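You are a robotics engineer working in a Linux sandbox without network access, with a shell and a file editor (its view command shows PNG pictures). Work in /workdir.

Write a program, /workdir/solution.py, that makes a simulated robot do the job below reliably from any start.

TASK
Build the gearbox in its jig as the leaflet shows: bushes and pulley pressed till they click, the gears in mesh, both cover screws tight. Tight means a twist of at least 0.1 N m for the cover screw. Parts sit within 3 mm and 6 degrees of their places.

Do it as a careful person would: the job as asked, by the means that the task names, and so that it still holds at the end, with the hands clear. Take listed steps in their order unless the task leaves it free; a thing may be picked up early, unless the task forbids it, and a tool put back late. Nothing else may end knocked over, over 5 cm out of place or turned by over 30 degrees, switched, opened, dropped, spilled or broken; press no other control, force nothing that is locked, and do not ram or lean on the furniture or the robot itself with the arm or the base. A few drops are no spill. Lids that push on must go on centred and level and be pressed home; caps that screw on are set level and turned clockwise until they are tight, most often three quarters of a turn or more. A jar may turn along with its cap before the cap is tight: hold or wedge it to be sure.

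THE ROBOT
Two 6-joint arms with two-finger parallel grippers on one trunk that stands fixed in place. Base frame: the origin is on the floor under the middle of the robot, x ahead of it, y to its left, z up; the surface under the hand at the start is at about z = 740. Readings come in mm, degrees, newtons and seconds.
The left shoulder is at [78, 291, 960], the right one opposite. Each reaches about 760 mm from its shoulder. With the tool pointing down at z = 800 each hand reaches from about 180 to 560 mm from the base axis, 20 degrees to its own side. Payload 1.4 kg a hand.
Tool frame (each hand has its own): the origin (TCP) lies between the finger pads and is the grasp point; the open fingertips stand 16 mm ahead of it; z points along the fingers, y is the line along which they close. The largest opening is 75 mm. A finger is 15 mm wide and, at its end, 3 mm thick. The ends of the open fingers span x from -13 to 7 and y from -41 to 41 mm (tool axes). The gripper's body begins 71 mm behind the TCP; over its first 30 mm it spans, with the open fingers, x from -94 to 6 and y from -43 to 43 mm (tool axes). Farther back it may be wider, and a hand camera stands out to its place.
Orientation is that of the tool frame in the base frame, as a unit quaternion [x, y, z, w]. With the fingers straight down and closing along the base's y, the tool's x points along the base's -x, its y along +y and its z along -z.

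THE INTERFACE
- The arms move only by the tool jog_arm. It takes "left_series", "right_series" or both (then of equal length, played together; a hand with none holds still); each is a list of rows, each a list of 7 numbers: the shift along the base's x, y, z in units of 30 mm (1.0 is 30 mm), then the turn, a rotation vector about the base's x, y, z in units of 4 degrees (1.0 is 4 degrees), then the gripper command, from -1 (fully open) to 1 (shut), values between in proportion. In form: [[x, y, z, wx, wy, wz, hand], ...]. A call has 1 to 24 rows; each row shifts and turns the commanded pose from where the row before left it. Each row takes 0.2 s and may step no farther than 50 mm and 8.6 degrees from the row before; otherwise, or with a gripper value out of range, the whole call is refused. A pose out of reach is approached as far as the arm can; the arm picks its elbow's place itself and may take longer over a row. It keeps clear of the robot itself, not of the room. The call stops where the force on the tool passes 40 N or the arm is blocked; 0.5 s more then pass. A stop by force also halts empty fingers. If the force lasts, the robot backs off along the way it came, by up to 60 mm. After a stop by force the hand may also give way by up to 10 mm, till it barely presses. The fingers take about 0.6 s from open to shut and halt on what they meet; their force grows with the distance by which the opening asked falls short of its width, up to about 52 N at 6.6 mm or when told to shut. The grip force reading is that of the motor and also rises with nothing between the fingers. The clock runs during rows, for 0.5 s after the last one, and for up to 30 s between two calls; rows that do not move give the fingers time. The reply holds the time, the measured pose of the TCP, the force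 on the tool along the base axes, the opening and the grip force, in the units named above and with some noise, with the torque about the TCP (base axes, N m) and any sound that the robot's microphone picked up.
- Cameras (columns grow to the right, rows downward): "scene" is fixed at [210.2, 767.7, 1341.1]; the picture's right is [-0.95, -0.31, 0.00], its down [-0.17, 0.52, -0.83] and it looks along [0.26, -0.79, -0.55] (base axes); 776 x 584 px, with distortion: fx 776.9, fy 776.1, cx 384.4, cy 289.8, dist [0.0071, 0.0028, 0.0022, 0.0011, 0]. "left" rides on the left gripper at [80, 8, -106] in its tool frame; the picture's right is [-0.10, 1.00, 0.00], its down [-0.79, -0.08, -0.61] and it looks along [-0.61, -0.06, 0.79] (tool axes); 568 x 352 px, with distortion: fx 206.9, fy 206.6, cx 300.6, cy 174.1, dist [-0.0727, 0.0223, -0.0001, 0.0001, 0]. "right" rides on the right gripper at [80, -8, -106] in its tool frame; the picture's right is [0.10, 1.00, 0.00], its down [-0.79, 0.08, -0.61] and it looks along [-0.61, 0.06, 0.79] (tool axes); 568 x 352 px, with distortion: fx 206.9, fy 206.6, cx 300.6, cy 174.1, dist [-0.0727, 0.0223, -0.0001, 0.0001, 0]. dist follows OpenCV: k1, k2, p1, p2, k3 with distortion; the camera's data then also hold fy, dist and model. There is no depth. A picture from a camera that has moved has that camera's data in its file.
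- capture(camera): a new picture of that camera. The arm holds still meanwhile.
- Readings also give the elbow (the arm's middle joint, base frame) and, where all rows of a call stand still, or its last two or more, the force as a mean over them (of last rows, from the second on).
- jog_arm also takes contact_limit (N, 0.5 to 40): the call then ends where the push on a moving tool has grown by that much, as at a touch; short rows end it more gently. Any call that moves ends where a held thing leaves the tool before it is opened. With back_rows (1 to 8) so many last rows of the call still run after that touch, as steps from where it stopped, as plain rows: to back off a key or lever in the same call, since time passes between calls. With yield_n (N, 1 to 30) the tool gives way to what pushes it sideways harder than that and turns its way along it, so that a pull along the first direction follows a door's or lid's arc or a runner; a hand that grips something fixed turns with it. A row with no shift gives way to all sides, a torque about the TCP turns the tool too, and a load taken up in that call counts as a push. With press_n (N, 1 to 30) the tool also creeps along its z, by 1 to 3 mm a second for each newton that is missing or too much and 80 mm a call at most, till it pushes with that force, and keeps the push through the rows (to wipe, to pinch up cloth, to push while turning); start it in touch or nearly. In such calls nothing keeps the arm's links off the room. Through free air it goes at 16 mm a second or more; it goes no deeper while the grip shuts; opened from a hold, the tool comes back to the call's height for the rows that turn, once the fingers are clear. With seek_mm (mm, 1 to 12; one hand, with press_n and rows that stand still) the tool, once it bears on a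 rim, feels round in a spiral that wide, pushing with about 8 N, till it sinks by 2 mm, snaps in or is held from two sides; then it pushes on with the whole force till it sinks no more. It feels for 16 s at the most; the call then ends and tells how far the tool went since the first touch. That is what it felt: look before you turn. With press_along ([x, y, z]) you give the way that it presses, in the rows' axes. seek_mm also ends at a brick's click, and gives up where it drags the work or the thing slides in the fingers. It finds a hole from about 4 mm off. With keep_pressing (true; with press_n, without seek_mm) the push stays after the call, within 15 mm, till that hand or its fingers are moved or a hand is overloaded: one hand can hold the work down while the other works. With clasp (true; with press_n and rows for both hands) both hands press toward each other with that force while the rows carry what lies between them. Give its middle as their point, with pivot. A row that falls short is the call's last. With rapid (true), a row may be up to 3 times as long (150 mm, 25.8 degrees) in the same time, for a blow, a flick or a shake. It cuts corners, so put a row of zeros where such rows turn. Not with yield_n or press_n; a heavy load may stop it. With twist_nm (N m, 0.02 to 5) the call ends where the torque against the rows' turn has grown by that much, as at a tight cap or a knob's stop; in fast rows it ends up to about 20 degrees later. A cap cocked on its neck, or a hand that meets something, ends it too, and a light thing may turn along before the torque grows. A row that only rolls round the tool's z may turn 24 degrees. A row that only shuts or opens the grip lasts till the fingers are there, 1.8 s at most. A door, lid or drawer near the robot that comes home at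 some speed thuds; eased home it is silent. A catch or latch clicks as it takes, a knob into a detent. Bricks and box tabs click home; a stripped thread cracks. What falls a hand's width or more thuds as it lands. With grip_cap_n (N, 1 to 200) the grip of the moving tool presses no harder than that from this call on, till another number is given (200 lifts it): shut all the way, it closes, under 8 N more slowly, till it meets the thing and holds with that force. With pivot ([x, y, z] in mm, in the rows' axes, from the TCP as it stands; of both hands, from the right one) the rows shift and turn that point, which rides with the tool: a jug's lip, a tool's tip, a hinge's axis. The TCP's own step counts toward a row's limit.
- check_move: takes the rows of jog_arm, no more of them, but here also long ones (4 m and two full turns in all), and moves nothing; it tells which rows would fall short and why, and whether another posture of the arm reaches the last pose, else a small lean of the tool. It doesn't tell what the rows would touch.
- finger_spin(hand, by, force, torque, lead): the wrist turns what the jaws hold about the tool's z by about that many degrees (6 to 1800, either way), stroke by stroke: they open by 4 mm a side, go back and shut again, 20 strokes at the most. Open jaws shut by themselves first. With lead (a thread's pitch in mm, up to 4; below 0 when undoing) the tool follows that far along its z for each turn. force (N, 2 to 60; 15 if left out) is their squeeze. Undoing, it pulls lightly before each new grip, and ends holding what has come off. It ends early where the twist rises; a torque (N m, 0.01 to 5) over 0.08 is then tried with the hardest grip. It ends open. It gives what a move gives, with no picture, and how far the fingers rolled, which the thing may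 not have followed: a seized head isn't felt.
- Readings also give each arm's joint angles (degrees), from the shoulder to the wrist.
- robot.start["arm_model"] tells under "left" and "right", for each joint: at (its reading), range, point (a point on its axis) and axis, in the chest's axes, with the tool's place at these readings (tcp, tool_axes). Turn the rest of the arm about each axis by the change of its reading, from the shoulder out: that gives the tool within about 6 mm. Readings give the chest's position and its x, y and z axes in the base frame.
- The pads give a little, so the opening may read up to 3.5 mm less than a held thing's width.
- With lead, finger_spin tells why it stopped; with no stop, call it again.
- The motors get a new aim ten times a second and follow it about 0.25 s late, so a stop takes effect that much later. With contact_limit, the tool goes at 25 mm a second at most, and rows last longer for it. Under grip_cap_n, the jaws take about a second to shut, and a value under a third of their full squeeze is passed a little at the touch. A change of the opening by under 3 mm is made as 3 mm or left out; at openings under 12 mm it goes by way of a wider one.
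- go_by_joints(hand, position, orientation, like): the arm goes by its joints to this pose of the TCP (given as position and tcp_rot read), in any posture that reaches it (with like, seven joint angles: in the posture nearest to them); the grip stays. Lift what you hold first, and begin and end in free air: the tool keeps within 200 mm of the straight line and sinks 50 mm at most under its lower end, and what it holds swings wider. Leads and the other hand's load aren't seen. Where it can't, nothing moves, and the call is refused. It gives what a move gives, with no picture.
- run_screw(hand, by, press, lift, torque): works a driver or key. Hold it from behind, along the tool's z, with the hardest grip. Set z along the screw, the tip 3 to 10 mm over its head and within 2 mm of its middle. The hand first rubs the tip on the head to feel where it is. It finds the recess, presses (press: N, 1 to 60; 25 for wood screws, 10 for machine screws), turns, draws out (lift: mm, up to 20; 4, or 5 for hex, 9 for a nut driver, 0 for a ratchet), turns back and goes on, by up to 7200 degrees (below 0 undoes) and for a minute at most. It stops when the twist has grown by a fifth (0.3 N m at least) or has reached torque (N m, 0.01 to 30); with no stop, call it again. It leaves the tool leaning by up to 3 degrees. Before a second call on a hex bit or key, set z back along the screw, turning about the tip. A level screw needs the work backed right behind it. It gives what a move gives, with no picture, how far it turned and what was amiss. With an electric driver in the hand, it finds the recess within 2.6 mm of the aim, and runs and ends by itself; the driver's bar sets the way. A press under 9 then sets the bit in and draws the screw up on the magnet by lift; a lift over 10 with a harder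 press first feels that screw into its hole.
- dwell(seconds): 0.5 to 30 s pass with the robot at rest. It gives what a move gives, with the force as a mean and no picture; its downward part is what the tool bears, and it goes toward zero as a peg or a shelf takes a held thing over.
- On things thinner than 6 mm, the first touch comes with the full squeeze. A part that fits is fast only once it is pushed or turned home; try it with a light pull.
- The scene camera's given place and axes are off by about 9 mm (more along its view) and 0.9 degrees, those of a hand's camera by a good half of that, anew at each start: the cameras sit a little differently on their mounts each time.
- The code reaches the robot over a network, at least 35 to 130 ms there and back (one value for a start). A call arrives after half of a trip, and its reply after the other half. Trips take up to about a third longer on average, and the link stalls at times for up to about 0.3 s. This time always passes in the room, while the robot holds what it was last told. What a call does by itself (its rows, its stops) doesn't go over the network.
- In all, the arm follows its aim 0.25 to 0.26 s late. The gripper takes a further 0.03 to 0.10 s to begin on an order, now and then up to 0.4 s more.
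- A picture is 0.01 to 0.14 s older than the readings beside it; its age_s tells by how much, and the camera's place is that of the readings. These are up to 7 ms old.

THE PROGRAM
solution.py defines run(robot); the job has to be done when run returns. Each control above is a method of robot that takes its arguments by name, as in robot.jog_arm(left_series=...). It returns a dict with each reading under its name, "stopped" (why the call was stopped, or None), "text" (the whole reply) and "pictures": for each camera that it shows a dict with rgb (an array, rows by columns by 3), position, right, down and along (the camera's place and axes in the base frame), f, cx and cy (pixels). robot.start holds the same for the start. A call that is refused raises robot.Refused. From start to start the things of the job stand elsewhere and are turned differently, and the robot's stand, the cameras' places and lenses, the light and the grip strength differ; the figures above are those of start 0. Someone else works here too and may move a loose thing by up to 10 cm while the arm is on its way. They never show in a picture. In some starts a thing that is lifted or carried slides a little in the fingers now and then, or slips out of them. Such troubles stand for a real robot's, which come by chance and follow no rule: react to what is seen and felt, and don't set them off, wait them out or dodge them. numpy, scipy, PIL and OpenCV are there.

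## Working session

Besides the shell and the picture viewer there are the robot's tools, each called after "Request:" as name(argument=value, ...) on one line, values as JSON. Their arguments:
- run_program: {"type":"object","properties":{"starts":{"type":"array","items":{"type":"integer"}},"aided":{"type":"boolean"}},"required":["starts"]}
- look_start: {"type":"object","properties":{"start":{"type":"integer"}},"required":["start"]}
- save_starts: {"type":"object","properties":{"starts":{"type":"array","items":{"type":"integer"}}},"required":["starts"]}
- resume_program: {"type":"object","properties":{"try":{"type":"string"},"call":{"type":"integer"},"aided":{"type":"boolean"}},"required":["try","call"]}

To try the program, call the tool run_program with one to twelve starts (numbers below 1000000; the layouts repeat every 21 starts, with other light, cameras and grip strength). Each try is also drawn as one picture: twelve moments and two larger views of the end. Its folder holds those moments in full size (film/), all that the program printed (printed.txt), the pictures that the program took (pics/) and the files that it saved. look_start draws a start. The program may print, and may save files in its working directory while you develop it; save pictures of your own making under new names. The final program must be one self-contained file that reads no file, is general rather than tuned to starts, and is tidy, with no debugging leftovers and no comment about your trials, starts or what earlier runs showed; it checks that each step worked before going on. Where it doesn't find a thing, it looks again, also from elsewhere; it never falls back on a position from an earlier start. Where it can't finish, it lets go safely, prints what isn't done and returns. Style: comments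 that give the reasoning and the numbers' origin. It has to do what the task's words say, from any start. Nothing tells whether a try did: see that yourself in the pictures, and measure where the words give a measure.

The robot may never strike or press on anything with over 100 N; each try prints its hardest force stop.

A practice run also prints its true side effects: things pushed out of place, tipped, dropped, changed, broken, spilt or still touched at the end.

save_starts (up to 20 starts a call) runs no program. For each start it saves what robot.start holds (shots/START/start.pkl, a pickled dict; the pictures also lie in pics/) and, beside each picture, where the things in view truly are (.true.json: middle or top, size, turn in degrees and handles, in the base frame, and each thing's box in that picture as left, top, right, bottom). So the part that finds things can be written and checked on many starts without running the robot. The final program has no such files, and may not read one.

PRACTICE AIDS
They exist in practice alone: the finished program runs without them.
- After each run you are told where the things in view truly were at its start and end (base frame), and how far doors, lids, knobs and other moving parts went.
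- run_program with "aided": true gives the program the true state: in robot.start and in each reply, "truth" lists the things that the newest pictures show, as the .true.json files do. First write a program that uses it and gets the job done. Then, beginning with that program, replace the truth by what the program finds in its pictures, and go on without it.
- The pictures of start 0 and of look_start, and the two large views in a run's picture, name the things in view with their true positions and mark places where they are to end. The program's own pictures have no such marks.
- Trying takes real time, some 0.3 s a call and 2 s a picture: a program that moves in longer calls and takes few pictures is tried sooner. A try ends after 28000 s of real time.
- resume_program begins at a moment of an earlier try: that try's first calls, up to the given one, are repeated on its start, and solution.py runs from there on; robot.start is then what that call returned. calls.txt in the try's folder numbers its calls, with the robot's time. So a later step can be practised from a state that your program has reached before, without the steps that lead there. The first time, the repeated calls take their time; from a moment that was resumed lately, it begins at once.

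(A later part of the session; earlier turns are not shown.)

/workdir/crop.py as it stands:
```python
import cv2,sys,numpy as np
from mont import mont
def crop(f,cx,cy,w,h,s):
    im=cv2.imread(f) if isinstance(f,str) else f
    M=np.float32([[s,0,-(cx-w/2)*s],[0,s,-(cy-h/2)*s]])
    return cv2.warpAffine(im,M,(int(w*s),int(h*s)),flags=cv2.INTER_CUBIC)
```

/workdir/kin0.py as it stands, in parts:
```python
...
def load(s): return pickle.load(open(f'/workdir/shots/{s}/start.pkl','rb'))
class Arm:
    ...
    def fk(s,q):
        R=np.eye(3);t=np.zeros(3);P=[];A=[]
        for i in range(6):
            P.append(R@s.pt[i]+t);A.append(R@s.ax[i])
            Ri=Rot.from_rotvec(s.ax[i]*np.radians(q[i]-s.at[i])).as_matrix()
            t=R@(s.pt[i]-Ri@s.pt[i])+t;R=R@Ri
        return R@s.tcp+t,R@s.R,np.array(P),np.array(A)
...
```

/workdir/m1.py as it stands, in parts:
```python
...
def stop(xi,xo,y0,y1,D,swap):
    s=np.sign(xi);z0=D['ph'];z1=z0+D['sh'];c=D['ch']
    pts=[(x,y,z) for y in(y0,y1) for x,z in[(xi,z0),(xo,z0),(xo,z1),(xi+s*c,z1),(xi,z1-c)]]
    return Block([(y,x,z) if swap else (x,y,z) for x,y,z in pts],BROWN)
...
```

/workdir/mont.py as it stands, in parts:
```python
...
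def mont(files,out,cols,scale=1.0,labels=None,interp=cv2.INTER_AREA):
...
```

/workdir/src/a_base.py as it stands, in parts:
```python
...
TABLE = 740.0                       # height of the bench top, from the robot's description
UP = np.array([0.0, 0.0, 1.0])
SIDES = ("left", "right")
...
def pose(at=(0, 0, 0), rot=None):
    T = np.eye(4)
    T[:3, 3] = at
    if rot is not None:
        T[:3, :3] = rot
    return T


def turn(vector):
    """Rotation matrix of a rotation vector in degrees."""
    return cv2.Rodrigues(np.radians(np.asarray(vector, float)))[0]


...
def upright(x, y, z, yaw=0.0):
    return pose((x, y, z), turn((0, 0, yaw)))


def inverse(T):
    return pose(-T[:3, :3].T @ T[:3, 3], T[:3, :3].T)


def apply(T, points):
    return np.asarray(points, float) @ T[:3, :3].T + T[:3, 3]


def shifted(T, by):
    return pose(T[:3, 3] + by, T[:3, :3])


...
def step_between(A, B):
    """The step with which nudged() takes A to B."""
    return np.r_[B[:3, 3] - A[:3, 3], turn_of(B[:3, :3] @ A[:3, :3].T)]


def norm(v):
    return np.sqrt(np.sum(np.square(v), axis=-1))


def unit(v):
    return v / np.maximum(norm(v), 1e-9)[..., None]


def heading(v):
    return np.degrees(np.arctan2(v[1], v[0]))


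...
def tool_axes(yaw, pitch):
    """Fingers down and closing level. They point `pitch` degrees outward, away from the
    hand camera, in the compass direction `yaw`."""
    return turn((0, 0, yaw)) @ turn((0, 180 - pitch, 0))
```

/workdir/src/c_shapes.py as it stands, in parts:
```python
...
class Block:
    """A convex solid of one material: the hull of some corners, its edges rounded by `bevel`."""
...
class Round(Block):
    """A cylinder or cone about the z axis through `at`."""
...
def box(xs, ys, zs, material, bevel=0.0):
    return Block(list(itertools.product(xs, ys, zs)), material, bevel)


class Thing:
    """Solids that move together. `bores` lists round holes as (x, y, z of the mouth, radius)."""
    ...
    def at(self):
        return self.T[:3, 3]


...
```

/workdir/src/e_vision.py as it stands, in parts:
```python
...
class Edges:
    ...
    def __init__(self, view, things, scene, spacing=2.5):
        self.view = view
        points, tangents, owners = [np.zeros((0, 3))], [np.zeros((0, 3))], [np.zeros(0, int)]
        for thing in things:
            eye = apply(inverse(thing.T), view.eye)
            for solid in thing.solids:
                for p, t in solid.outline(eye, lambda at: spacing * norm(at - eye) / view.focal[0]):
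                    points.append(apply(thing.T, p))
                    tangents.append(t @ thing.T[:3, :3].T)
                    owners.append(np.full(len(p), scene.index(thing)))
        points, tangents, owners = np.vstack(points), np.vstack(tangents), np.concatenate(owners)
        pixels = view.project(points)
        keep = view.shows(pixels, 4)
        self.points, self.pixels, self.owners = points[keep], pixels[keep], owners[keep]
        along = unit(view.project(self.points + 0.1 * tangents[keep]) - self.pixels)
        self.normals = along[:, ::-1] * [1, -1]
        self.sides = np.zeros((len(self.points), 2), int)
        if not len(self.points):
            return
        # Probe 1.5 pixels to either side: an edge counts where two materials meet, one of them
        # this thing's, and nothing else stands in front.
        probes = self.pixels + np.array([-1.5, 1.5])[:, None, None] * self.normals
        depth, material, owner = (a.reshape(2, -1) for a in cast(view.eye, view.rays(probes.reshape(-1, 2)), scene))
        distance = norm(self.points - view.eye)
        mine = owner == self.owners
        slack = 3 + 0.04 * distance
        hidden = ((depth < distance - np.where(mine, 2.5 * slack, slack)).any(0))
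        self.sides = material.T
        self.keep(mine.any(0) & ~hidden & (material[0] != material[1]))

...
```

View /workdir/v/a.png

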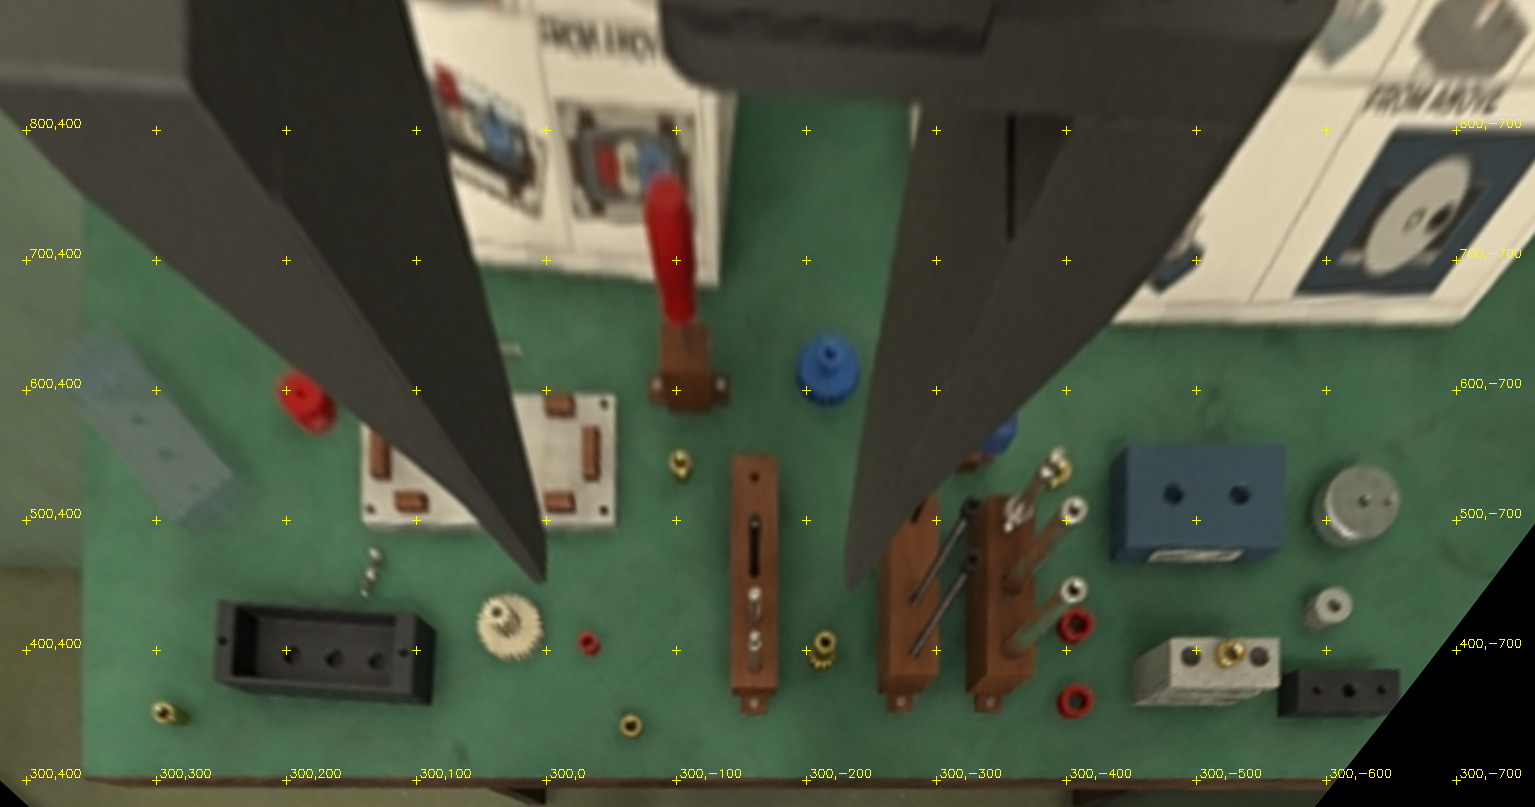

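View /workdir/v/b.png

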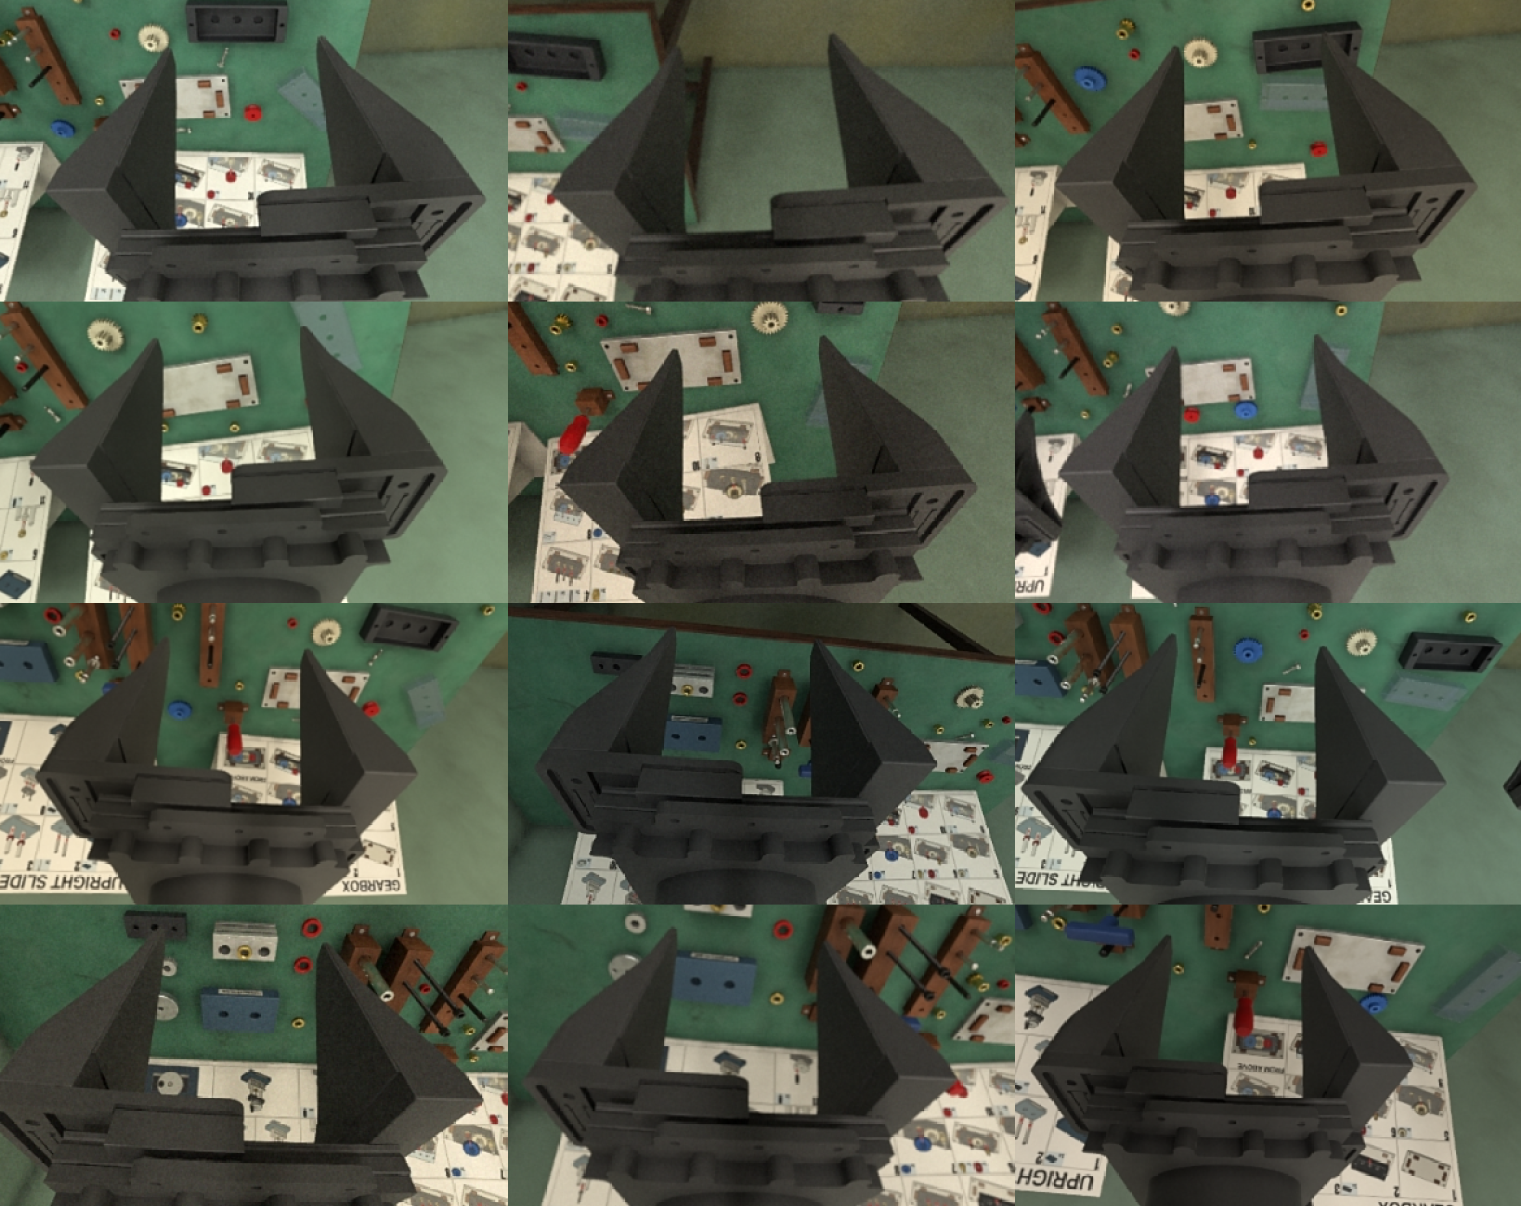

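```bash
cd /workdir
cd src; cat > b_kin.py <<'E'
from a_base import *
# ---------------------------------------------------------------- kinematics

# Link lengths and limits as robot.start["arm_model"] gives them. Joint angles are counted so that
# both arms share one formula: swing, shoulder, elbow, wrist pitch, wrist side tilt, roll.
BASES = {"left": np.array([60.1, 300.0, 960.0]), "right": np.array([60.1, -300.0, 960.0])}
SHOULDER_OUT, UPPER_ARM, WRIST_LINK = 20.0, 264.0, 74.0
FOREARM, FOREARM_BEND = np.hypot(245.0, 60.0), np.arctan2(60.0, 245.0)
WRIST_IN_TOOL = np.array([-44.0, 0.0, -166.3])
LOWEST = np.array([-148.0, -88.0, 2.0, -88.0, -88.0, -118.0])
HIGHEST = np.array([148.0, 118.0, 175.0, 88.0, 88.0, 118.0])


def forward(side, joints):
    """The tool's pose, and a point on and the direction of each joint's axis."""
    swing, shoulder, elbow, pitch, tilt, roll = joints
    plane = turn((0, 0, swing))
    out, across = plane[:, 0], plane[:, 1]
    points = [BASES[side], BASES[side] + SHOULDER_OUT * out]
    for length, from_up in ((UPPER_ARM, np.radians(shoulder)),
                            (FOREARM, np.radians(shoulder + elbow) - FOREARM_BEND),
                            (WRIST_LINK, np.radians(shoulder + elbow + pitch))):
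        points.append(points[-1] + length * (np.sin(from_up) * out + np.cos(from_up) * UP))
    wrist = plane @ turn((0, shoulder + elbow + pitch - 180, 0))
    R = wrist @ turn((tilt, 0, 0)) @ turn((0, 0, roll)) @ np.diag([-1.0, 1.0, -1.0])
    axes = [UP, across, across, across, wrist[:, 0], -R[:, 2]]
    return pose(points[-1] - R @ WRIST_IN_TOOL, R), np.array(points + points[-1:]), np.array(axes)


def joints_for(side, T):
    """Joint angles for one or many tool poses, and how many degrees they have to spare.

    The last two axes meet in the arm's plane, so the solution is closed. A pose beyond the
    stretched arm gets a negative spare, as does one beyond a joint's stop."""
    R = T[..., :3, :3]
    wrist = T[..., :3, 3] + R @ WRIST_IN_TOOL - BASES[side]
    swing = np.arctan2(wrist[..., 1], wrist[..., 0])
    out, across = np.stack([np.cos(swing), np.sin(swing), 0 * swing], -1), np.stack([-np.sin(swing), np.cos(swing), 0 * swing], -1)
    z = R[..., 2]
    tilt = np.arcsin(np.clip(np.sum(z * across, -1), -1, 1))
    from_up = np.arctan2(np.sum(z * out, -1), z[..., 2]) % (2 * np.pi)
    roll = np.arctan2(-np.sum(R[..., 0] * across, -1), np.sum(R[..., 1] * across, -1))
    a = norm(wrist[..., :2]) - SHOULDER_OUT - WRIST_LINK * np.sin(from_up)
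    b = wrist[..., 2] - WRIST_LINK * np.cos(from_up)
    cosine = (a * a + b * b - UPPER_ARM ** 2 - FOREARM ** 2) / (2 * UPPER_ARM * FOREARM)
    bend = np.arccos(np.clip(cosine, -1, 1))
    shoulder = np.arctan2(a, b) - np.arctan2(FOREARM * np.sin(bend), UPPER_ARM + FOREARM * np.cos(bend))
    elbow = bend + FOREARM_BEND
    joints = np.degrees(np.stack([swing, shoulder, elbow, from_up - shoulder - elbow, tilt, roll], -1))
    spare = np.minimum(joints - LOWEST, HIGHEST - joints).min(-1)
    # Near full stretch a degree of bend is worth little reach, so count 1.5 mm of reach as a degree.
    return joints, np.minimum(spare, (UPPER_ARM + FOREARM - np.hypot(a, b)) / 1.5)
E
cd ..; python3 - <<'E'
import sys; sys.path.insert(0,'src')
from b_kin import *
from kin0 import load,Arm
d=load(0);rng=np.random.default_rng(0)
for side in SIDES:
    A=Arm(d,side);s=1 if side=='left' else -1
    for k in range(4):
        q=np.array([rng.uniform(-50,50),rng.uniform(0,80),rng.uniform(20,100),rng.uniform(-20,80),rng.uniform(-60,60),rng.uniform(-110,110)])
        T,_,_=forward(side,q)
        p,R,_,_=A.fk([-s*q[0],q[1],q[2],q[3],90+s*q[4],s*q[5]])
        print(step_between(T,pose(p,R)).round(2),np.abs(joints_for(side,T)[0]-q).max().round(6))
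E
python3 -c "
from crop import *
a='runs/005_start0/pics/';b='runs/006_start0/pics/'
ims=[crop(b+'089_left.png',300,225,180,170,3.2),crop(b+'100_left.png',300,225,180,170,3.2),crop(b+'094_right.png',390,85,180,170,3.2)]
mont(ims,'v/a.png',3)
"
```

```text
[-0.02 -0.02  0.08  0.   -0.   -0.01] 0.0
[ 0.01 -0.02 -0.08 -0.   -0.   -0.  ] 0.0
[ 0.06  0.04  0.08  0.   -0.   -0.01] 0.0
[-0.02 -0.    0.06  0.   -0.   -0.01] 0.0
[-0.01 -0.05 -0.07 -0.    0.01 -0.  ] 0.0
[ 0.06 -0.01 -0.1  -0.    0.01 -0.01] 0.0
[-0.07 -0.01 -0.07 -0.    0.01 -0.  ] 0.0
[ 0.04 -0.06 -0.05 -0.    0.01 -0.01] 0.0
```

View /workdir/v/a.png

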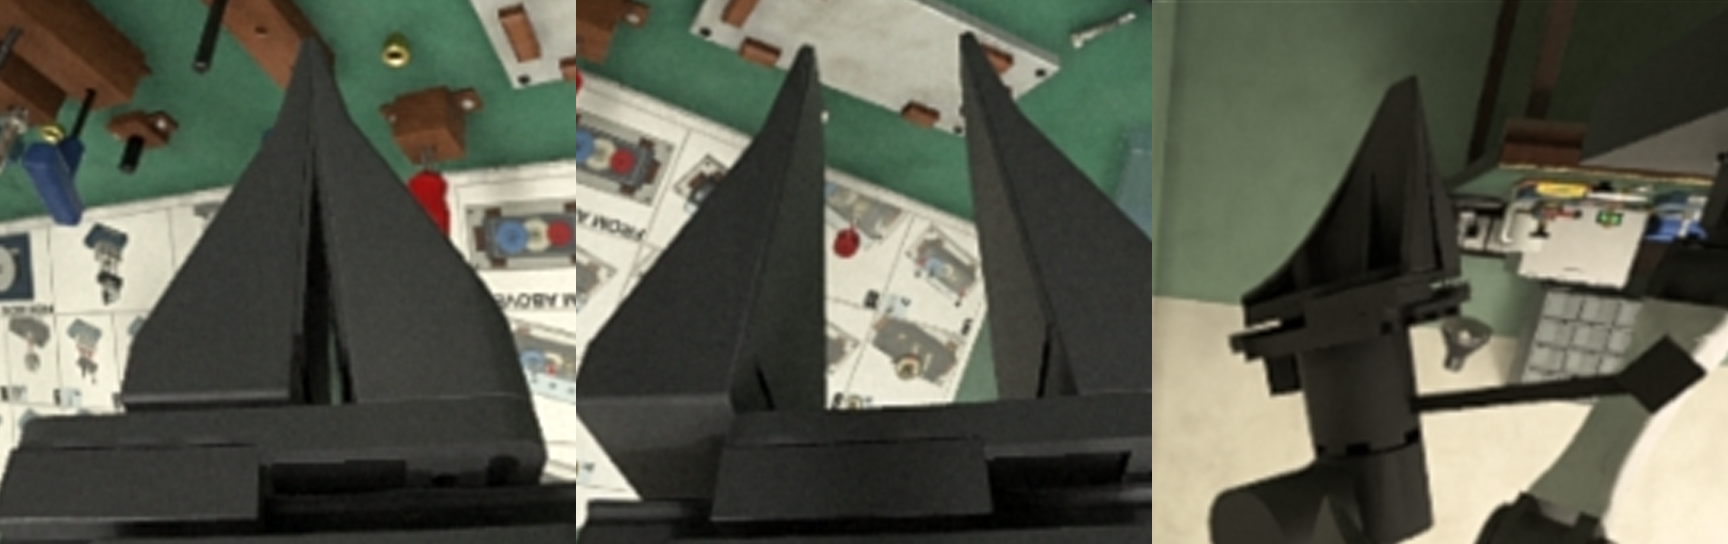

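```bash
cd /workdir/src; python3 - <<'E'
s=open('e_vision.py').read()
s=s.replace('''        points, tangents, owners = [np.zeros((0, 3))], [np.zeros((0, 3))], [np.zeros(0, int)]
''','''        points, tangents, owners, bevels = [np.zeros((0, 3))], [np.zeros((0, 3))], [np.zeros(0, int)], [np.zeros(0)]
''')
s=s.replace('''                    owners.append(np.full(len(p), scene.index(thing)))
''','''                    owners.append(np.full(len(p), scene.index(thing)))
                    bevels.append(np.full(len(p), solid.bevel))
''')
s=s.replace('''        probes = self.pixels + np.array([-1.5, 1.5])[:, None, None] * self.normals
''','''        distance = norm(self.points - view.eye)
        wide = 1.5 + 0.5 * np.concatenate(bevels)[keep] * view.focal[0] / distance
        probes = self.pixels + np.array([-wide, wide])[..., None] * self.normals
''')
s=s.replace('''        distance = norm(self.points - view.eye)
        mine =''','''        mine =''')
open('e_vision.py','w').write(s)
E
cat > f_world.py <<'E'
from c_shapes import *
# ---------------------------------------------------------------- the kit, the bench and the hands

def jig_stop(inner, outer, span, swap):
    slope = np.sign(inner) * 2.0
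    corners = [(x, y, z) for y in span for x, z in
               ((inner, 10), (outer, 10), (outer, 17), (inner + slope, 17), (inner, 15))]
    return Block([(y, x, z) if swap else (x, y, z) for x, y, z in corners], BROWN)


def fixtures(jig):
    """The bench and what is screwed to it or belongs to the other kit, placed from the jig's middle."""
    plate = [box((-48, 48), (-95, 95), (0, 10), WHITE, 1.8)]
    for a in (-1, 1):
        plate.append(jig_stop(a * 72.6, a * 84.5, (-18, 18), True))
        for b in (-1, 1):
            plate.append(jig_stop(a * 30.1, a * 42, (b * 44.1, b * 66), False))
            plate.append(Round(10, 11.6, 2.9, BLACK, at=(a * 40, b * 87)))
    solids = {
        "bench": [box((-238, 500), (-900, 315), (-30, 0), GREEN)],
        "jig": plate,
        "rack": [box((-174.7, -5.3), (-216.9, -183.1), (0, 17.5), BROWN), box((-190, 10), (-210, -190), (0, 4), UNKNOWN)],
        "holder": [box((43.2, 76.8), (-166.8, -133.2), (0, 31), BROWN), box((50, 70), (-181, -119), (0, 4), UNKNOWN)],
        "driver": [Round(31, 52, 3, UNKNOWN, at=(60, -150)), Round(48, 112, 13, UNKNOWN, at=(60, -150))],
        "other kit": [box((-175, -45), (-330, -294), (0, 52), UNKNOWN), box((-175, -45), (-398, -362), (0, 46), UNKNOWN),
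                      box((-164, -108), (-322, -302), (50, 130), UNKNOWN), box((-75, -53), (-348, -276), (50, 112), UNKNOWN),
                      box((-165, -55), (-390, -370), (40, 106), UNKNOWN), box((-15, 25), (-340, -280), (0, 45), UNKNOWN),
                      box((-200, 40), (-720, -410), (0, 44), UNKNOWN)],
        "leaflets": [Block([(143, -176, 0), (188, 257, 0), (280, -190, 275), (325, 243, 275), (400, -203, 0), (445, 230, 0)], UNKNOWN),
                     Block([(108, -320, 0), (108, -750, 0), (245, -320, 275), (245, -750, 275), (370, -320, 0), (370, -750, 0)], UNKNOWN)],
    }
    return {name: Thing(name, parts, upright(*jig, TABLE)) for name, parts in solids.items()}


def case_solids():
    ends = [box((s * 58, s * 72), (-29.5, 29.5), (0, 26), BLACK, 1.5) for s in (-1, 1)]
    sides = [box((-72, 72), (s * 25.5, s * 29.5), (0, 26), BLACK, 1.5) for s in (-1, 1)]
    return ends + sides + [box((-60, 60), (-26, 26), (0, 8), BLACK)]


SHAPES = {
    "case": case_solids,
    "cover": lambda: [box((-72, 72), (-29.5, 29.5), (0, 23), GLASS, 1.0)],
    "bush": lambda: [Round(0, 6, 5.8, BRASS), Round(6, 14, 7.2, BRASS, bevel=0.3)],
    "stepped shaft": lambda: [Round(0, 48, 4, STEEL), Round(48, 60, 3, STEEL)],
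    "short shaft": lambda: [Round(0, 46, 4, STEEL)],
    "black shaft": lambda: [Round(0, 66, 4, BLACK)],
    "cream gear": lambda: [Round(0, 8, 23.6, CREAM), Round(8, 26, 10.2, CREAM)],
    "pinion": lambda: [Round(0, 8, 10.2, BRASS), Round(8, 26, 6.8, BRASS)],
    "spacer": lambda: [Round(0, 9, 6.7, RED, bevel=0.3)],
    "blue gear": lambda: [Round(0, 8, 23.6, BLUE), Round(8, 17, 8, BLUE)],
    "screw": lambda: [Round(0, 30, 2.5, STEEL), Round(30, 33.5, 5, STEEL, bevel=1.0)],
    "pulley": lambda: [Round(0, 2.5, 15.9, RED), Round(2.5, 11.5, 12, RED), Round(11.5, 14, 15.9, RED)],
}

# Cross-sections of a finger in the tool frame: z, front x, back x, thickness at the front.
FINGER = ((16, 6, -1, 3), (-4, 7, -13, 7), (-30, 7, -30, 19), (-55, 7, -60, 29), (-68, 7, -90, 30))


def camera_mount(side):
    """The hand camera's nominal pose in the tool frame, from the robot's description."""
    mirror = 1 if side == "left" else -1
    along = unit(np.array([-0.609, -0.061 * mirror, 0.791]))
    right = unit(np.cross(along, UP)) * 1.0
    return pose((80, 8 * mirror, -106), np.array([right, np.cross(along, right), along]).T)


def finger_solids(opening, material=UNKNOWN, sections=FINGER):
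    solids = []
    for sign in (-1, 1):
        rings = [[(x, sign * (opening / 2 + y), z) for x, y in ((front, 0), (front, thick), (back, 0), (back, min(thick, 6)))]
                 for z, front, back, thick in sections]
        solids += [Block(a + b, material) for a, b in zip(rings, rings[1:])]
    return solids


def hand_solids(side, opening):
    mount = camera_mount(side)
    camera = apply(mount, list(itertools.product((-14, 14), (-14, 14), (-28, -0.5))))
    return finger_solids(opening) + [
        box((-94, 8), (-45, 45), (-101, -66), UNKNOWN),
        box((-30, 9), (-opening / 2 - 32, opening / 2 + 32), (-80, -56), UNKNOWN),
        Round(-195, -101, 33, UNKNOWN, at=(-44, 0)),
        Block(camera, UNKNOWN),
        box((-12, 80), (mount[1, 3] - 8, mount[1, 3] + 8), (-150, -118), UNKNOWN)]


def surface_points(solids, spacing):
    """Points over the solids' faces; spacing(middle of a solid) says how close."""
    points = []
    for solid in solids:
        step = spacing(solid.middle)
        for a, b, c in solid.corners[ConvexHull(solid.corners).simplices]:
            n = int(np.ceil(max(norm(a - b), norm(b - c), norm(a - c)) / step))
            points += [a + (b - a) * i / n + (c - a) * j / n for i in range(n + 1) for j in range(n + 1 - i)]
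        points = list({tuple(np.rint(p / (0.8 * step if norm(p - solid.middle) <= solid.reach else 1e-3))): p for p in points}.values())
    return np.array(points)


def gap_to(points, thing, beyond=60.0):
    """For each point, its distance to the thing's nearest solid (a little less near edges)."""
    gap = np.full(len(points), beyond)
    close = np.flatnonzero(norm(points - apply(thing.T, thing.middle)) < thing.reach + beyond)
    if len(close):
        local = apply(inverse(thing.T), points[close])
        for solid in thing.solids:
            gap[close] = np.minimum(gap[close], (local @ solid.planes[:, :3].T + solid.planes[:, 3]).max(1))
    return gap
E
cd ..; cat > devlib.py <<'E'
import sys,pickle,time; sys.path.insert(0,'/workdir/src')
from b_kin import *
from f_world import *
KIND={'gearbox case':'case','gearbox cover':'cover','flanged bush':'bush','cream double gear':'cream gear','brass pinion':'pinion','gear spacer':'spacer','cover screw':'screw','red pulley':'pulley'}
def true_things(truth):
    out=[]
    for t in truth:
        k=KIND.get(t['name'],t['name'])
        if k not in SHAPES: continue
        th=Thing(k,SHAPES[k]()); c=np.array(t['centre'],float)
        if k=='screw':
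            R=turn((0,0,t['yaw']))@turn((0,t['tilt'],0)); th.T=pose(c-R@[0,0,16.7],R)
        else: th.T=upright(c[0],c[1],t['foot_top_z'][0],t['yaw'])
        if not any(o.name==k and norm(o.at-th.at)<3 for o in out): out.append(th)
    return out
def layout(s):
    import json
    T=[]
    for c in('scene','left','right'): T+=json.load(open(f'/workdir/shots/{s%21}/pics/000_{c}.true.json'))['things']
    parts=true_things(T); st=[p for p in parts if p.name=='stepped shaft'][0]
    return st.at[:2]+[160,200],parts
E
python3 - <<'E'
from devlib import *
from m0 import loadpic
from kin0 import load
d=load(0)
for side in SIDES:
    p=d['pictures'][side];T=pose(d[side+'_position'],Rotation.from_quat(d[side+'_tcp_rot']).as_matrix())
    C=pose(p['position'],np.array([p['right'],p['down'],p['along']]).T)
    print((inverse(T)@C).round(4)[:3]);print(camera_mount(side).round(4)[:3])
t=time.time();P=surface_points(hand_solids('left',30),lambda m:5 if m[2]>-30 else 14);print(len(P),time.time()-t)
print(d['text'][:0]); 
E
python3 - <<'E'
import pickle
L=pickle.load(open('/workdir/runs/005_start0/log.pkl','rb'))
print(L[0][1]['truth'] if 'truth' in L[0][1] else None)
print(str(L[1][1]['truth'])[:600])
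E
```

```text
[[-9.920000e-02 -7.868000e-01 -6.092000e-01  7.926770e+01]
 [ 9.950000e-01 -7.810000e-02 -6.120000e-02  7.840600e+00]
 [ 5.000000e-04 -6.122000e-01  7.907000e-01 -1.063375e+02]]
[[-9.970e-02 -7.870e-01 -6.089e-01  8.000e+01]
 [ 9.950e-01 -7.880e-02 -6.100e-02  8.000e+00]
 [ 0.000e+00 -6.120e-01  7.909e-01 -1.060e+02]]
[[ 9.520000e-02 -7.870000e-01 -6.096000e-01  7.880000e+01]
 [ 9.955000e-01  7.440000e-02  5.950000e-02 -8.763800e+00]
 [-1.400000e-03 -6.125000e-01  7.905000e-01 -1.060545e+02]]
[[ 9.970e-02 -7.870e-01 -6.089e-01  8.000e+01]
 [ 9.950e-01  7.880e-02  6.100e-02 -8.000e+00]
 [-0.000e+00 -6.120e-01  7.909e-01 -1.060e+02]]
876 0.10147809982299805

[{'name': 'gearbox case', 'centre': [391.0, 157.0, 753.0], 'size': [144.0, 59.0, 26.0], 'yaw': -94.0, 'tilt': 0, 'foot_top_z': [740.0, 766.0]}, {'name': 'stepped shaft', 'centre': [380.0, -160.0, 774.0], 'size': [8.0, 8.0, 60.0], 'yaw': -90.0, 'tilt': 0, 'foot_top_z': [744.0, 804.0]}, {'name': 'short shaft', 'centre': [415.0, -160.0, 767.0], 'size': [8.0, 8.0, 46.0], 'yaw': -90.0, 'tilt': 0, 'foot_top_z': [744.0, 790.0]}, {'name': 'black shaft', 'centre': [450.0, -160.0, 777.0], 'size': [8.0, 8.0, 66.0], 'yaw': -90.0, 'tilt': 0, 'foot_top_z': [744.0, 810.0]}, {'name': 'brass pinion', 'centre': [394.0, -211.0, 753.0], 'size': [21.0, 21.0, 26.0], 'yaw': 7.0, 'tilt': 0, 'foot_top_z': [740.0, 766.0]}, {'name': 'cream double gear', 'centre': [415.0, 25.0, 753.0], 'size': [48.0, 48.0, 26.0], 'yaw': 174.0, 'tilt': 0, 'foot_top_z': [740.0, 766.0]}, {'name': 'gear spacer', 'centre': [403.0, -34.0, 744.0], 'size': [14.0, 13.0, 9.0], 'yaw': 98.0, 'tilt': 0, 'foot_top_z': [740.0, 749.0]}, {'name': 'blue gear', 'centre': [612.0, -216.0, 748.0], 'size': [48.0, 48.0, 17.0], 'yaw': -130.0, 'tilt': 0, 'foot_top_z': [740.0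, 757.0]}, {'name': 'gearbox cover', 'centre': [556.0, 287.0, 751.0], 'size': [144.0, 59.0, 23.0], 'yaw': 40.0, 'tilt': 0, 'foot_top_z': [740.0, 763.0]}, {'name': 'flanged bush', 'centre': [338.0, -68.0, 747.0], 'size': [15.0, 14.0, 14.0], 'yaw': -143.0, 'tilt': 0, 'foot_top_z': [740.0, 754.0]}, {'name': 'flanged bush', 'centre': [347.0, 279.0, 747.0], 'size': [15.0, 14.0, 14.0], 'yaw': 52.0, 'tilt': 0, 'foot_top_z': [740.0, 754.0]}, {'name': 'flanged bush', 'centre': [534.0, -105.0, 747.0], 'size': [15.0, 14.0, 14.0], 'yaw': -109.0, 'tilt': 0, 'foot_top_z': [740.0, 754.0]}, {'name': 'cover screw', 'centre': [457.0, 132.0, 744.0], 'size': [11.0, 11.0, 33.0], 'yaw': 156.0, 'tilt': 84, 'foot_top_z': [737.0, 751.0]}, {'name': 'cover screw', 'centre': [626.0, 36.0, 744.0], 'size': [11.0, 11.0, 33.0], 'yaw': -154.0, 'tilt': 84, 'foot_top_z': [736.0, 752.0]}, {'name': 'red pulley', 'centre': [584.0, 177.0, 747.0], 'size': [32.0, 32.0, 14.0], 'yaw': 82.0, 'tilt': 0, 'foot_top_z': [740.0, 754.0]}, {'name': 'long socket screw', 'centre': [384.0, -272.0, 806.0], 'size': [10.0, 10.0, 124.0], 'yaw': -90.0, 'tilt': 2, 'foot_top_z': [744.0, 868.0]}]
[{'name': 'gearbox case', 'centre': [391.0, 157.0, 753.0], 'size': [144.0, 59.0, 26.0], 'yaw': -94.0, 'tilt': 0, 'foot_top_z': [740.0, 766.0]}, {'name': 'stepped shaft', 'centre': [380.0, -160.0, 774.0], 'size': [8.0, 8.0, 60.0], 'yaw': -90.0, 'tilt': 0, 'foot_top_z': [744.0, 804.0]}, {'name': 'short shaft', 'centre': [415.0, -160.0, 767.0], 'size': [8.0, 8.0, 46.0], 'yaw': -90.0, 'tilt': 0, 'foot_top_z': [744.0, 790.0]}, {'name': 'black shaft', 'centre': [450.0, -160.0, 777.0], 'size': [8.0, 8.0, 66.0], 'yaw': -90.0, 'tilt': 0, 'foot_top_z': [744.0, 810.0]}, {'name': 'brass pinion', 'centre':
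```

```bash
cd /workdir; cat > collect.py <<'E'
from devlib import *
class A:
    def __init__(s,robot,side,log):
        s.r,s.side,s.log=robot,side,log; s.note(robot.start); s.cmd=s.read.copy(); s.open=75
        s.pts={}
    def note(s,r):
        s.last=r; s.read=pose(r[s.side+'_position'],Rotation.from_quat(r[s.side+'_tcp_rot']).as_matrix())
    def points(s,o):
        if o not in s.pts: s.pts[o]=surface_points(hand_solids(s.side,o),lambda m:5 if m[2]>-30 else 14)
        return s.pts[o]
    def gap(s,q,things):
        T,P,_=forward(s.side,q); pts=apply(T,s.points(75))
        balls=np.vstack([np.linspace(P[2],P[3],6),P[4:5]])
        return min(min(gap_to(pts,t).min(),gap_to(balls,t,120).min()-50) for t in things)
    def body(s):
        T,P,_=forward(s.side,joints_for(s.side,s.read)[0])
        S=hand_solids(s.side,75)+[box(*[(c-45,c+45) for c in apply(inverse(T),p)],UNKNOWN) for p in np.vstack([np.linspace(P[2],P[3],4),P[4:5]])]
        return Thing('hand',S,T)
    def route(s,q1,things,margin=14):
        q0=joints_for(s.side,s.cmd)[0]
        for bump in(0,6,12,20,30):
            n=int(max(2,np.abs(q1-q0).max()/2.5+bump/1.2));u=np.linspace(0,1,n+1)[1:]
            Q=q0+u[:,None]*(q1-q0); Q[:,1]-=bump*np.minimum(1,2.0*np.sin(np.pi*u))
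            if all(s.gap(q,things)>margin for q in Q[::2]): return Q
    def run(s,Q,hold=0):
        Ts=[forward(s.side,q)[0] for q in Q]; rows=[];cur=s.cmd;g=1-s.open/37.5
        i=0
        while i<len(Ts):
            j=i
            while j+1<len(Ts) and norm(step_between(cur,Ts[j+1])[:3])<35 and norm(step_between(cur,Ts[j+1])[3:])<7: j+=1
            d=step_between(cur,Ts[j]);k=int(max(1,np.ceil(norm(d[:3])/45),np.ceil(norm(d[3:])/8)))
            rows+=[list(d[:3]/30/k)+list(d[3:]/4/k)+[g]]*k;cur=Ts[j];i=j+1
        rows+=[[0]*6+[g]]*hold
        while rows:
            r=s.r.jog_arm(**{s.side+'_series':rows[:24]});rows=rows[24:]
            if r['stopped'] or 'reach' in r['text']: print(r['text']); raise SystemExit
        before=s.read; s.cmd=cur; s.note(r); r.pop('truth',None)
        s.log.append(dict(kind='move',side=s.side,cmd=cur,read=s.read,before=before,prev=Q[-2] if len(Q)>1 else None,reply=r))
    def cap(s,tag='',other=None):
        r=s.r.capture(camera=s.side); s.log.append(dict(kind='cap',side=s.side,pic=r['pictures'][s.side],read=s.read,opening=s.last[s.side+'_opening'],tag=tag,other=None if other is None else (other.read,other.last[other.side+'_opening'])))
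def collect(robot,n=22,fingers=False):
    log=[];parts=true_things(robot.start['truth']);jig=[p for p in parts if p.name=='stepped shaft'][0].at[:2]+[160,200]
    log.append(dict(kind='start',truth=robot.start['truth'],jig=jig))
    things=list(fixtures(jig).values())+parts
    arms={s:A(robot,s,log) for s in SIDES};rng=np.random.default_rng(int(jig.sum()+robot.start['left_position'][0]))
    def park(a):
        sg=1 if a.side=='left' else -1
        a.run(a.route(np.array([5*sg,5,95,70,0,0.]),things+[arms[OTHER[a.side]].body()]))
    for a in arms.values(): park(a)
    for side in SIDES:
        a=arms[side];obst=things+[arms[OTHER[side]].body()];k=0;sg=1 if side=='left' else -1
        while k<n:
            p=np.array([jig[0]+rng.uniform(-170,70),jig[1]+sg*rng.uniform(-60,200),rng.uniform(780,900)])
            yaw=heading(p-BASES[side])+rng.choice([rng.uniform(-35,35),rng.uniform(-110,110)]);pitch=rng.uniform(-25,55)
            T=pose(p,tool_axes(yaw,pitch));q,sp=joints_for(side,T)
            if sp<4 or a.gap(q,obst)<20: continue
            C=T@camera_mount(side);l=apply(inverse(C),[*jig,750])
            if l[2]<0 or abs(l[0]/l[2])>1.1 or not -0.75<l[1]/l[2]<0.15: continue
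            Q=a.route(q,obst)
            if Q is None: continue
            a.open=rng.choice([75,75,40,0]);a.run(Q,hold=2);a.cap();k+=1
            if k%4==0:
                for d in rng.normal(0,2.0,(5,3)):
                    a.run([joints_for(side,shifted(a.cmd,d))[0]])
                a.cap('small')
        a.open=75;park(a)
    if fingers:
        L,R=arms['left'],arms['right']
        for (yl,pl,o),(cam,yr,pr) in [((y,p,o),c) for c in[((jig[0]-95,jig[1]-95,880),100,42)] for y,p,o in[(0,10,0),(0,10,40),(-35,20,0),(20,0,75),(-60,20,30)]]:
            Rr=tool_axes(yr,pr);T=pose(cam-Rr@[80,-8,-106],Rr)
            TL=pose((jig[0]-15,jig[1]+20,800),tool_axes(yl,pl+10))
            ql,sl=joints_for('left',TL);qr,sr=joints_for('right',T)
            print(sl,sr,L.gap(ql,things),R.gap(qr,things))
    pickle.dump(log,open('log.pkl','wb'))
E
cat > solution.py <<'E'
import sys; sys.path.insert(0,'/workdir')
from collect import *
def run(robot): collect(robot)
E
```

```text
(no output)
```

Request:
run_program(starts=[0,1,19,5], aided=true)

```text
start 0: the program ran to its end; ended at 211 s after 158 calls; force stops 0; side effects: none; picture: runs/007_start0/film.png
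truly, at the start (base frame, mm): gearbox case middle [391.0, 157.0, 753.0], turned -94.0 degrees; stepped shaft middle [380.0, -160.0, 774.0], turned -90.0 degrees; short shaft middle [415.0, -160.0, 767.0], turned -90.0 degrees; black shaft middle [450.0, -160.0, 777.0], turned -90.0 degrees; brass pinion middle [394.0, -211.0, 753.0], turned 7.0 degrees; cream double gear middle [415.0, 25.0, 753.0], turned 174.0 degrees; gear spacer middle [403.0, -34.0, 744.0], turned 98.0 degrees; blue gear middle [612.0, -216.0, 748.0], turned -130.0 degrees; gearbox cover middle [556.0, 287.0, 751.0], turned 40.0 degrees; flanged bush middle [338.0, -68.0, 747.0], turned -143.0 degrees; flanged bush middle [347.0, 279.0, 747.0], turned 52.0 degrees; flanged bush middle [534.0, -105.0, 747.0], turned -109.0 degrees; cover screw middle [457.0, 132.0, 744.0], turned 156.0 degrees; cover screw middle [626.0, 36.0, 744.0], turned -154.0 degrees; red pulley middle [584.0, 177.0, 747.0], turned 82.0 degrees; long socket screw middle [384.0, -272.0, 806.0], turned -90.0 degrees
truly, at the end (base frame, mm): gearbox case middle [391.0, 157.0, 753.0], turned -94.0 degrees; stepped shaft middle [380.0, -160.0, 774.0], turned -90.0 degrees; short shaft middle [415.0, -160.0, 767.0], turned -90.0 degrees; black shaft middle [450.0, -160.0, 777.0], turned -90.0 degrees; brass pinion middle [394.0, -211.0, 753.0], turned 7.0 degrees; cream double gear middle [415.0, 25.0, 753.0], turned 174.0 degrees; gear spacer middle [403.0, -34.0, 744.0], turned 98.0 degrees; blue gear middle [612.0, -216.0, 748.0], turned -130.0 degrees; gearbox cover middle [556.0, 287.0, 751.0], turned 40.0 degrees; flanged bush middle [338.0, -68.0, 747.0], turned -143.0 degrees; flanged bush middle [347.0, 279.0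, 747.0], turned 52.0 degrees; flanged bush middle [534.0, -105.0, 747.0], turned -109.0 degrees; cover screw middle [457.0, 132.0, 744.0], turned 156.0 degrees; cover screw middle [626.0, 36.0, 744.0], turned -154.0 degrees; red pulley middle [584.0, 177.0, 747.0], turned 82.0 degrees; long socket screw middle [384.0, -272.0, 806.0], turned -90.0 degrees

start 1: the program ran to its end; ended at 184 s after 154 calls; force stops 0; side effects: none; picture: runs/007_start1/film.png
truly, at the start (base frame, mm): gearbox case middle [411.0, 159.0, 753.0], turned -96.0 degrees; stepped shaft middle [430.0, -210.0, 774.0], turned -90.0 degrees; short shaft middle [465.0, -210.0, 767.0], turned -90.0 degrees; black shaft middle [500.0, -210.0, 777.0], turned -90.0 degrees; brass pinion middle [670.0, -70.0, 753.0], turned 168.0 degrees; cream double gear middle [424.0, -41.0, 753.0], turned -55.0 degrees; gear spacer middle [473.0, 79.0, 744.0], turned -139.0 degrees; blue gear middle [633.0, -266.0, 748.0], turned 18.0 degrees; gearbox cover middle [567.0, 183.0, 751.0], turned -102.0 degrees; flanged bush middle [377.0, -278.0, 747.0], turned -42.0 degrees; flanged bush middle [504.0, -57.0, 747.0], turned 131.0 degrees; flanged bush middle [481.0, 39.0, 747.0], turned -95.0 degrees; cover screw middle [537.0, -131.0, 744.0], turned 106.0 degrees; cover screw middle [526.0, 18.0, 744.0], turned -129.0 degrees; red pulley middle [655.0, 160.0, 747.0], turned -33.0 degrees; guide column middle [435.0, -390.0, 794.0], turned -90.0 degrees
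truly, at the end (base frame, mm): gearbox case middle [411.0, 159.0, 753.0], turned -96.0 degrees; stepped shaft middle [430.0, -210.0, 774.0], turned -90.0 degrees; short shaft middle [465.0, -210.0, 767.0], turned -90.0 degrees; black shaft middle [500.0, -210.0, 777.0], turned -90.0 degrees; brass pinion middle [670.0, -70.0, 753.0], turned 168.0 degrees; cream double gear middle [424.0, -41.0, 753.0], turned -55.0 degrees; gear spacer middle [473.0, 79.0, 744.0], turned -139.0 degrees; blue gear middle [633.0, -266.0, 748.0], turned 18.0 degrees; gearbox cover middle [567.0, 183.0, 751.0], turned -102.0 degrees; flanged bush middle [377.0, -278.0, 747.0], turned -42.0 degrees; flanged bush middle [504.0, -57.0, 747.0], turned 131.0 degrees; flanged bush middle [429.0, 56.0, 747.0], turned -92.0 degrees; cover screw middle [537.0, -131.0, 744.0], turned 106.0 degrees; cover screw middle [526.0, 18.0, 744.0], turned -129.0 degrees; red pulley middle [655.0, 160.0, 747.0], turned -33.0 degrees; long socket screw middle [434.0, -322.0, 806.0], turned -90.0 degrees

start 19: the program ran to its end; ended at 219 s after 158 calls; force stops 0; side effects: none; picture: runs/007_start19/film.png
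truly, at the start (base frame, mm): gearbox case middle [374.0, 175.0, 753.0], turned -87.0 degrees; stepped shaft middle [330.0, -160.0, 774.0], turned -90.0 degrees; short shaft middle [365.0, -160.0, 767.0], turned -90.0 degrees; black shaft middle [400.0, -160.0, 777.0], turned -90.0 degrees; brass pinion middle [485.0, -100.0, 753.0], turned 114.0 degrees; cream double gear middle [371.0, 53.0, 753.0], turned 27.0 degrees; gear spacer middle [535.0, -71.0, 744.0], turned 139.0 degrees; blue gear middle [350.0, -29.0, 748.0], turned 30.0 degrees; gearbox cover middle [504.0, 253.0, 751.0], turned -14.0 degrees; flanged bush middle [622.0, 68.0, 747.0], turned 36.0 degrees; flanged bush middle [418.0, -67.0, 747.0], turned -73.0 degrees; flanged bush middle [334.0, -97.0, 747.0], turned -148.0 degrees; cover screw middle [283.0, -62.0, 744.0], turned 130.0 degrees; cover screw middle [418.0, -108.0, 744.0], turned -116.0 degrees; red pulley middle [605.0, -19.0, 747.0], turned -160.0 degrees; long socket screw middle [334.0, -272.0, 806.0], turned -90.0 degrees
truly, at the end (base frame, mm): gearbox case middle [374.0, 175.0, 753.0], turned -87.0 degrees; stepped shaft middle [330.0, -160.0, 774.0], turned -90.0 degrees; short shaft middle [365.0, -160.0, 767.0], turned -90.0 degrees; black shaft middle [400.0, -160.0, 777.0], turned -90.0 degrees; brass pinion middle [485.0, -100.0, 753.0], turned 114.0 degrees; cream double gear middle [371.0, 53.0, 753.0], turned 27.0 degrees; gear spacer middle [535.0, -71.0, 744.0], turned 139.0 degrees; blue gear middle [350.0, -29.0, 748.0], turned 30.0 degrees; gearbox cover middle [504.0, 253.0, 751.0], turned -14.0 degrees; flanged bush middle [622.0, 68.0, 747.0], turned 36.0 degrees; flanged bush middle [418.0, -67.0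, 747.0], turned -73.0 degrees; flanged bush middle [334.0, -97.0, 747.0], turned -148.0 degrees; cover screw middle [283.0, -62.0, 744.0], turned 130.0 degrees; cover screw middle [418.0, -108.0, 744.0], turned -116.0 degrees; red pulley middle [605.0, -19.0, 747.0], turned -160.0 degrees; blue hex key middle [426.0, -272.0, 797.0], turned -90.0 degrees

start 5: the program ran to its end; ended at 186 s after 153 calls; force stops 0; side effects: none; picture: runs/007_start5/film.png
truly, at the start (base frame, mm): gearbox case middle [299.0, 173.0, 753.0], turned -99.0 degrees; stepped shaft middle [330.0, -210.0, 774.0], turned -90.0 degrees; short shaft middle [365.0, -210.0, 767.0], turned -90.0 degrees; black shaft middle [400.0, -210.0, 777.0], turned -90.0 degrees; brass pinion middle [411.0, -154.0, 753.0], turned -152.0 degrees; cream double gear middle [325.0, -18.0, 753.0], turned -36.0 degrees; gear spacer middle [300.0, 55.0, 744.0], turned -13.0 degrees; blue gear middle [570.0, 63.0, 748.0], turned -134.0 degrees; gearbox cover middle [499.0, 211.0, 751.0], turned -11.0 degrees; flanged bush middle [357.0, -121.0, 747.0], turned 122.0 degrees; flanged bush middle [366.0, 234.0, 747.0], turned -150.0 degrees; flanged bush middle [539.0, -267.0, 747.0], turned 53.0 degrees; cover screw middle [490.0, -157.0, 744.0], turned 147.0 degrees; cover screw middle [290.0, -124.0, 744.0], turned -165.0 degrees; red pulley middle [568.0, -49.0, 747.0], turned -54.0 degrees; blue hex key middle [426.0, -322.0, 797.0], turned -90.0 degrees
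truly, at the end (base frame, mm): gearbox case middle [299.0, 173.0, 753.0], turned -99.0 degrees; stepped shaft middle [330.0, -210.0, 774.0], turned -90.0 degrees; short shaft middle [365.0, -210.0, 767.0], turned -90.0 degrees; black shaft middle [400.0, -210.0, 777.0], turned -90.0 degrees; brass pinion middle [411.0, -154.0, 753.0], turned -152.0 degrees; cream double gear middle [325.0, -18.0, 753.0], turned -36.0 degrees; gear spacer middle [300.0, 55.0, 744.0], turned -13.0 degrees; blue gear middle [589.0, 86.0, 748.0], turned -133.0 degrees; gearbox cover middle [499.0, 211.0, 751.0], turned -11.0 degrees; flanged bush middle [357.0, -121.0, 747.0], turned 122.0 degrees; flanged bush middle [366.0, 234.0, 747.0], turned -150.0 degrees; flanged bush middle [539.0, -267.0, 747.0], turned 53.0 degrees; cover screw middle [490.0, -157.0, 744.0], turned 147.0 degrees; cover screw middle [290.0, -124.0, 744.0], turned -165.0 degrees; red pulley middle [568.0, -49.0, 747.0], turned -54.0 degrees; blue hex key middle [426.0, -322.0, 797.0], turned -90.0 degrees
```

```bash
ls -l --time-style=full-iso /workdir/runs/*/log.pkl
```

```text
-rw-r--r-- 1 agent agent  9255128 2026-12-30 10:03:10.802506649 +0000 /workdir/runs/005_start0/log.pkl
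-rw-r--r-- 1 agent agent 19164623 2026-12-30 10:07:31.698517653 +0000 /workdir/runs/006_start0/log.pkl
-rw-r--r-- 1 agent agent 32643000 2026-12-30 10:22:18.550555059 +0000 /workdir/runs/007_start0/log.pkl
-rw-r--r-- 1 agent agent 32642925 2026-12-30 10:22:00.190554284 +0000 /workdir/runs/007_start1/log.pkl
-rw-r--r-- 1 agent agent 32642901 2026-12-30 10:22:24.166555295 +0000 /workdir/runs/007_start19/log.pkl
-rw-r--r-- 1 agent agent 32642888 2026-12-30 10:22:07.038554573 +0000 /workdir/runs/007_start5/log.pkl
```

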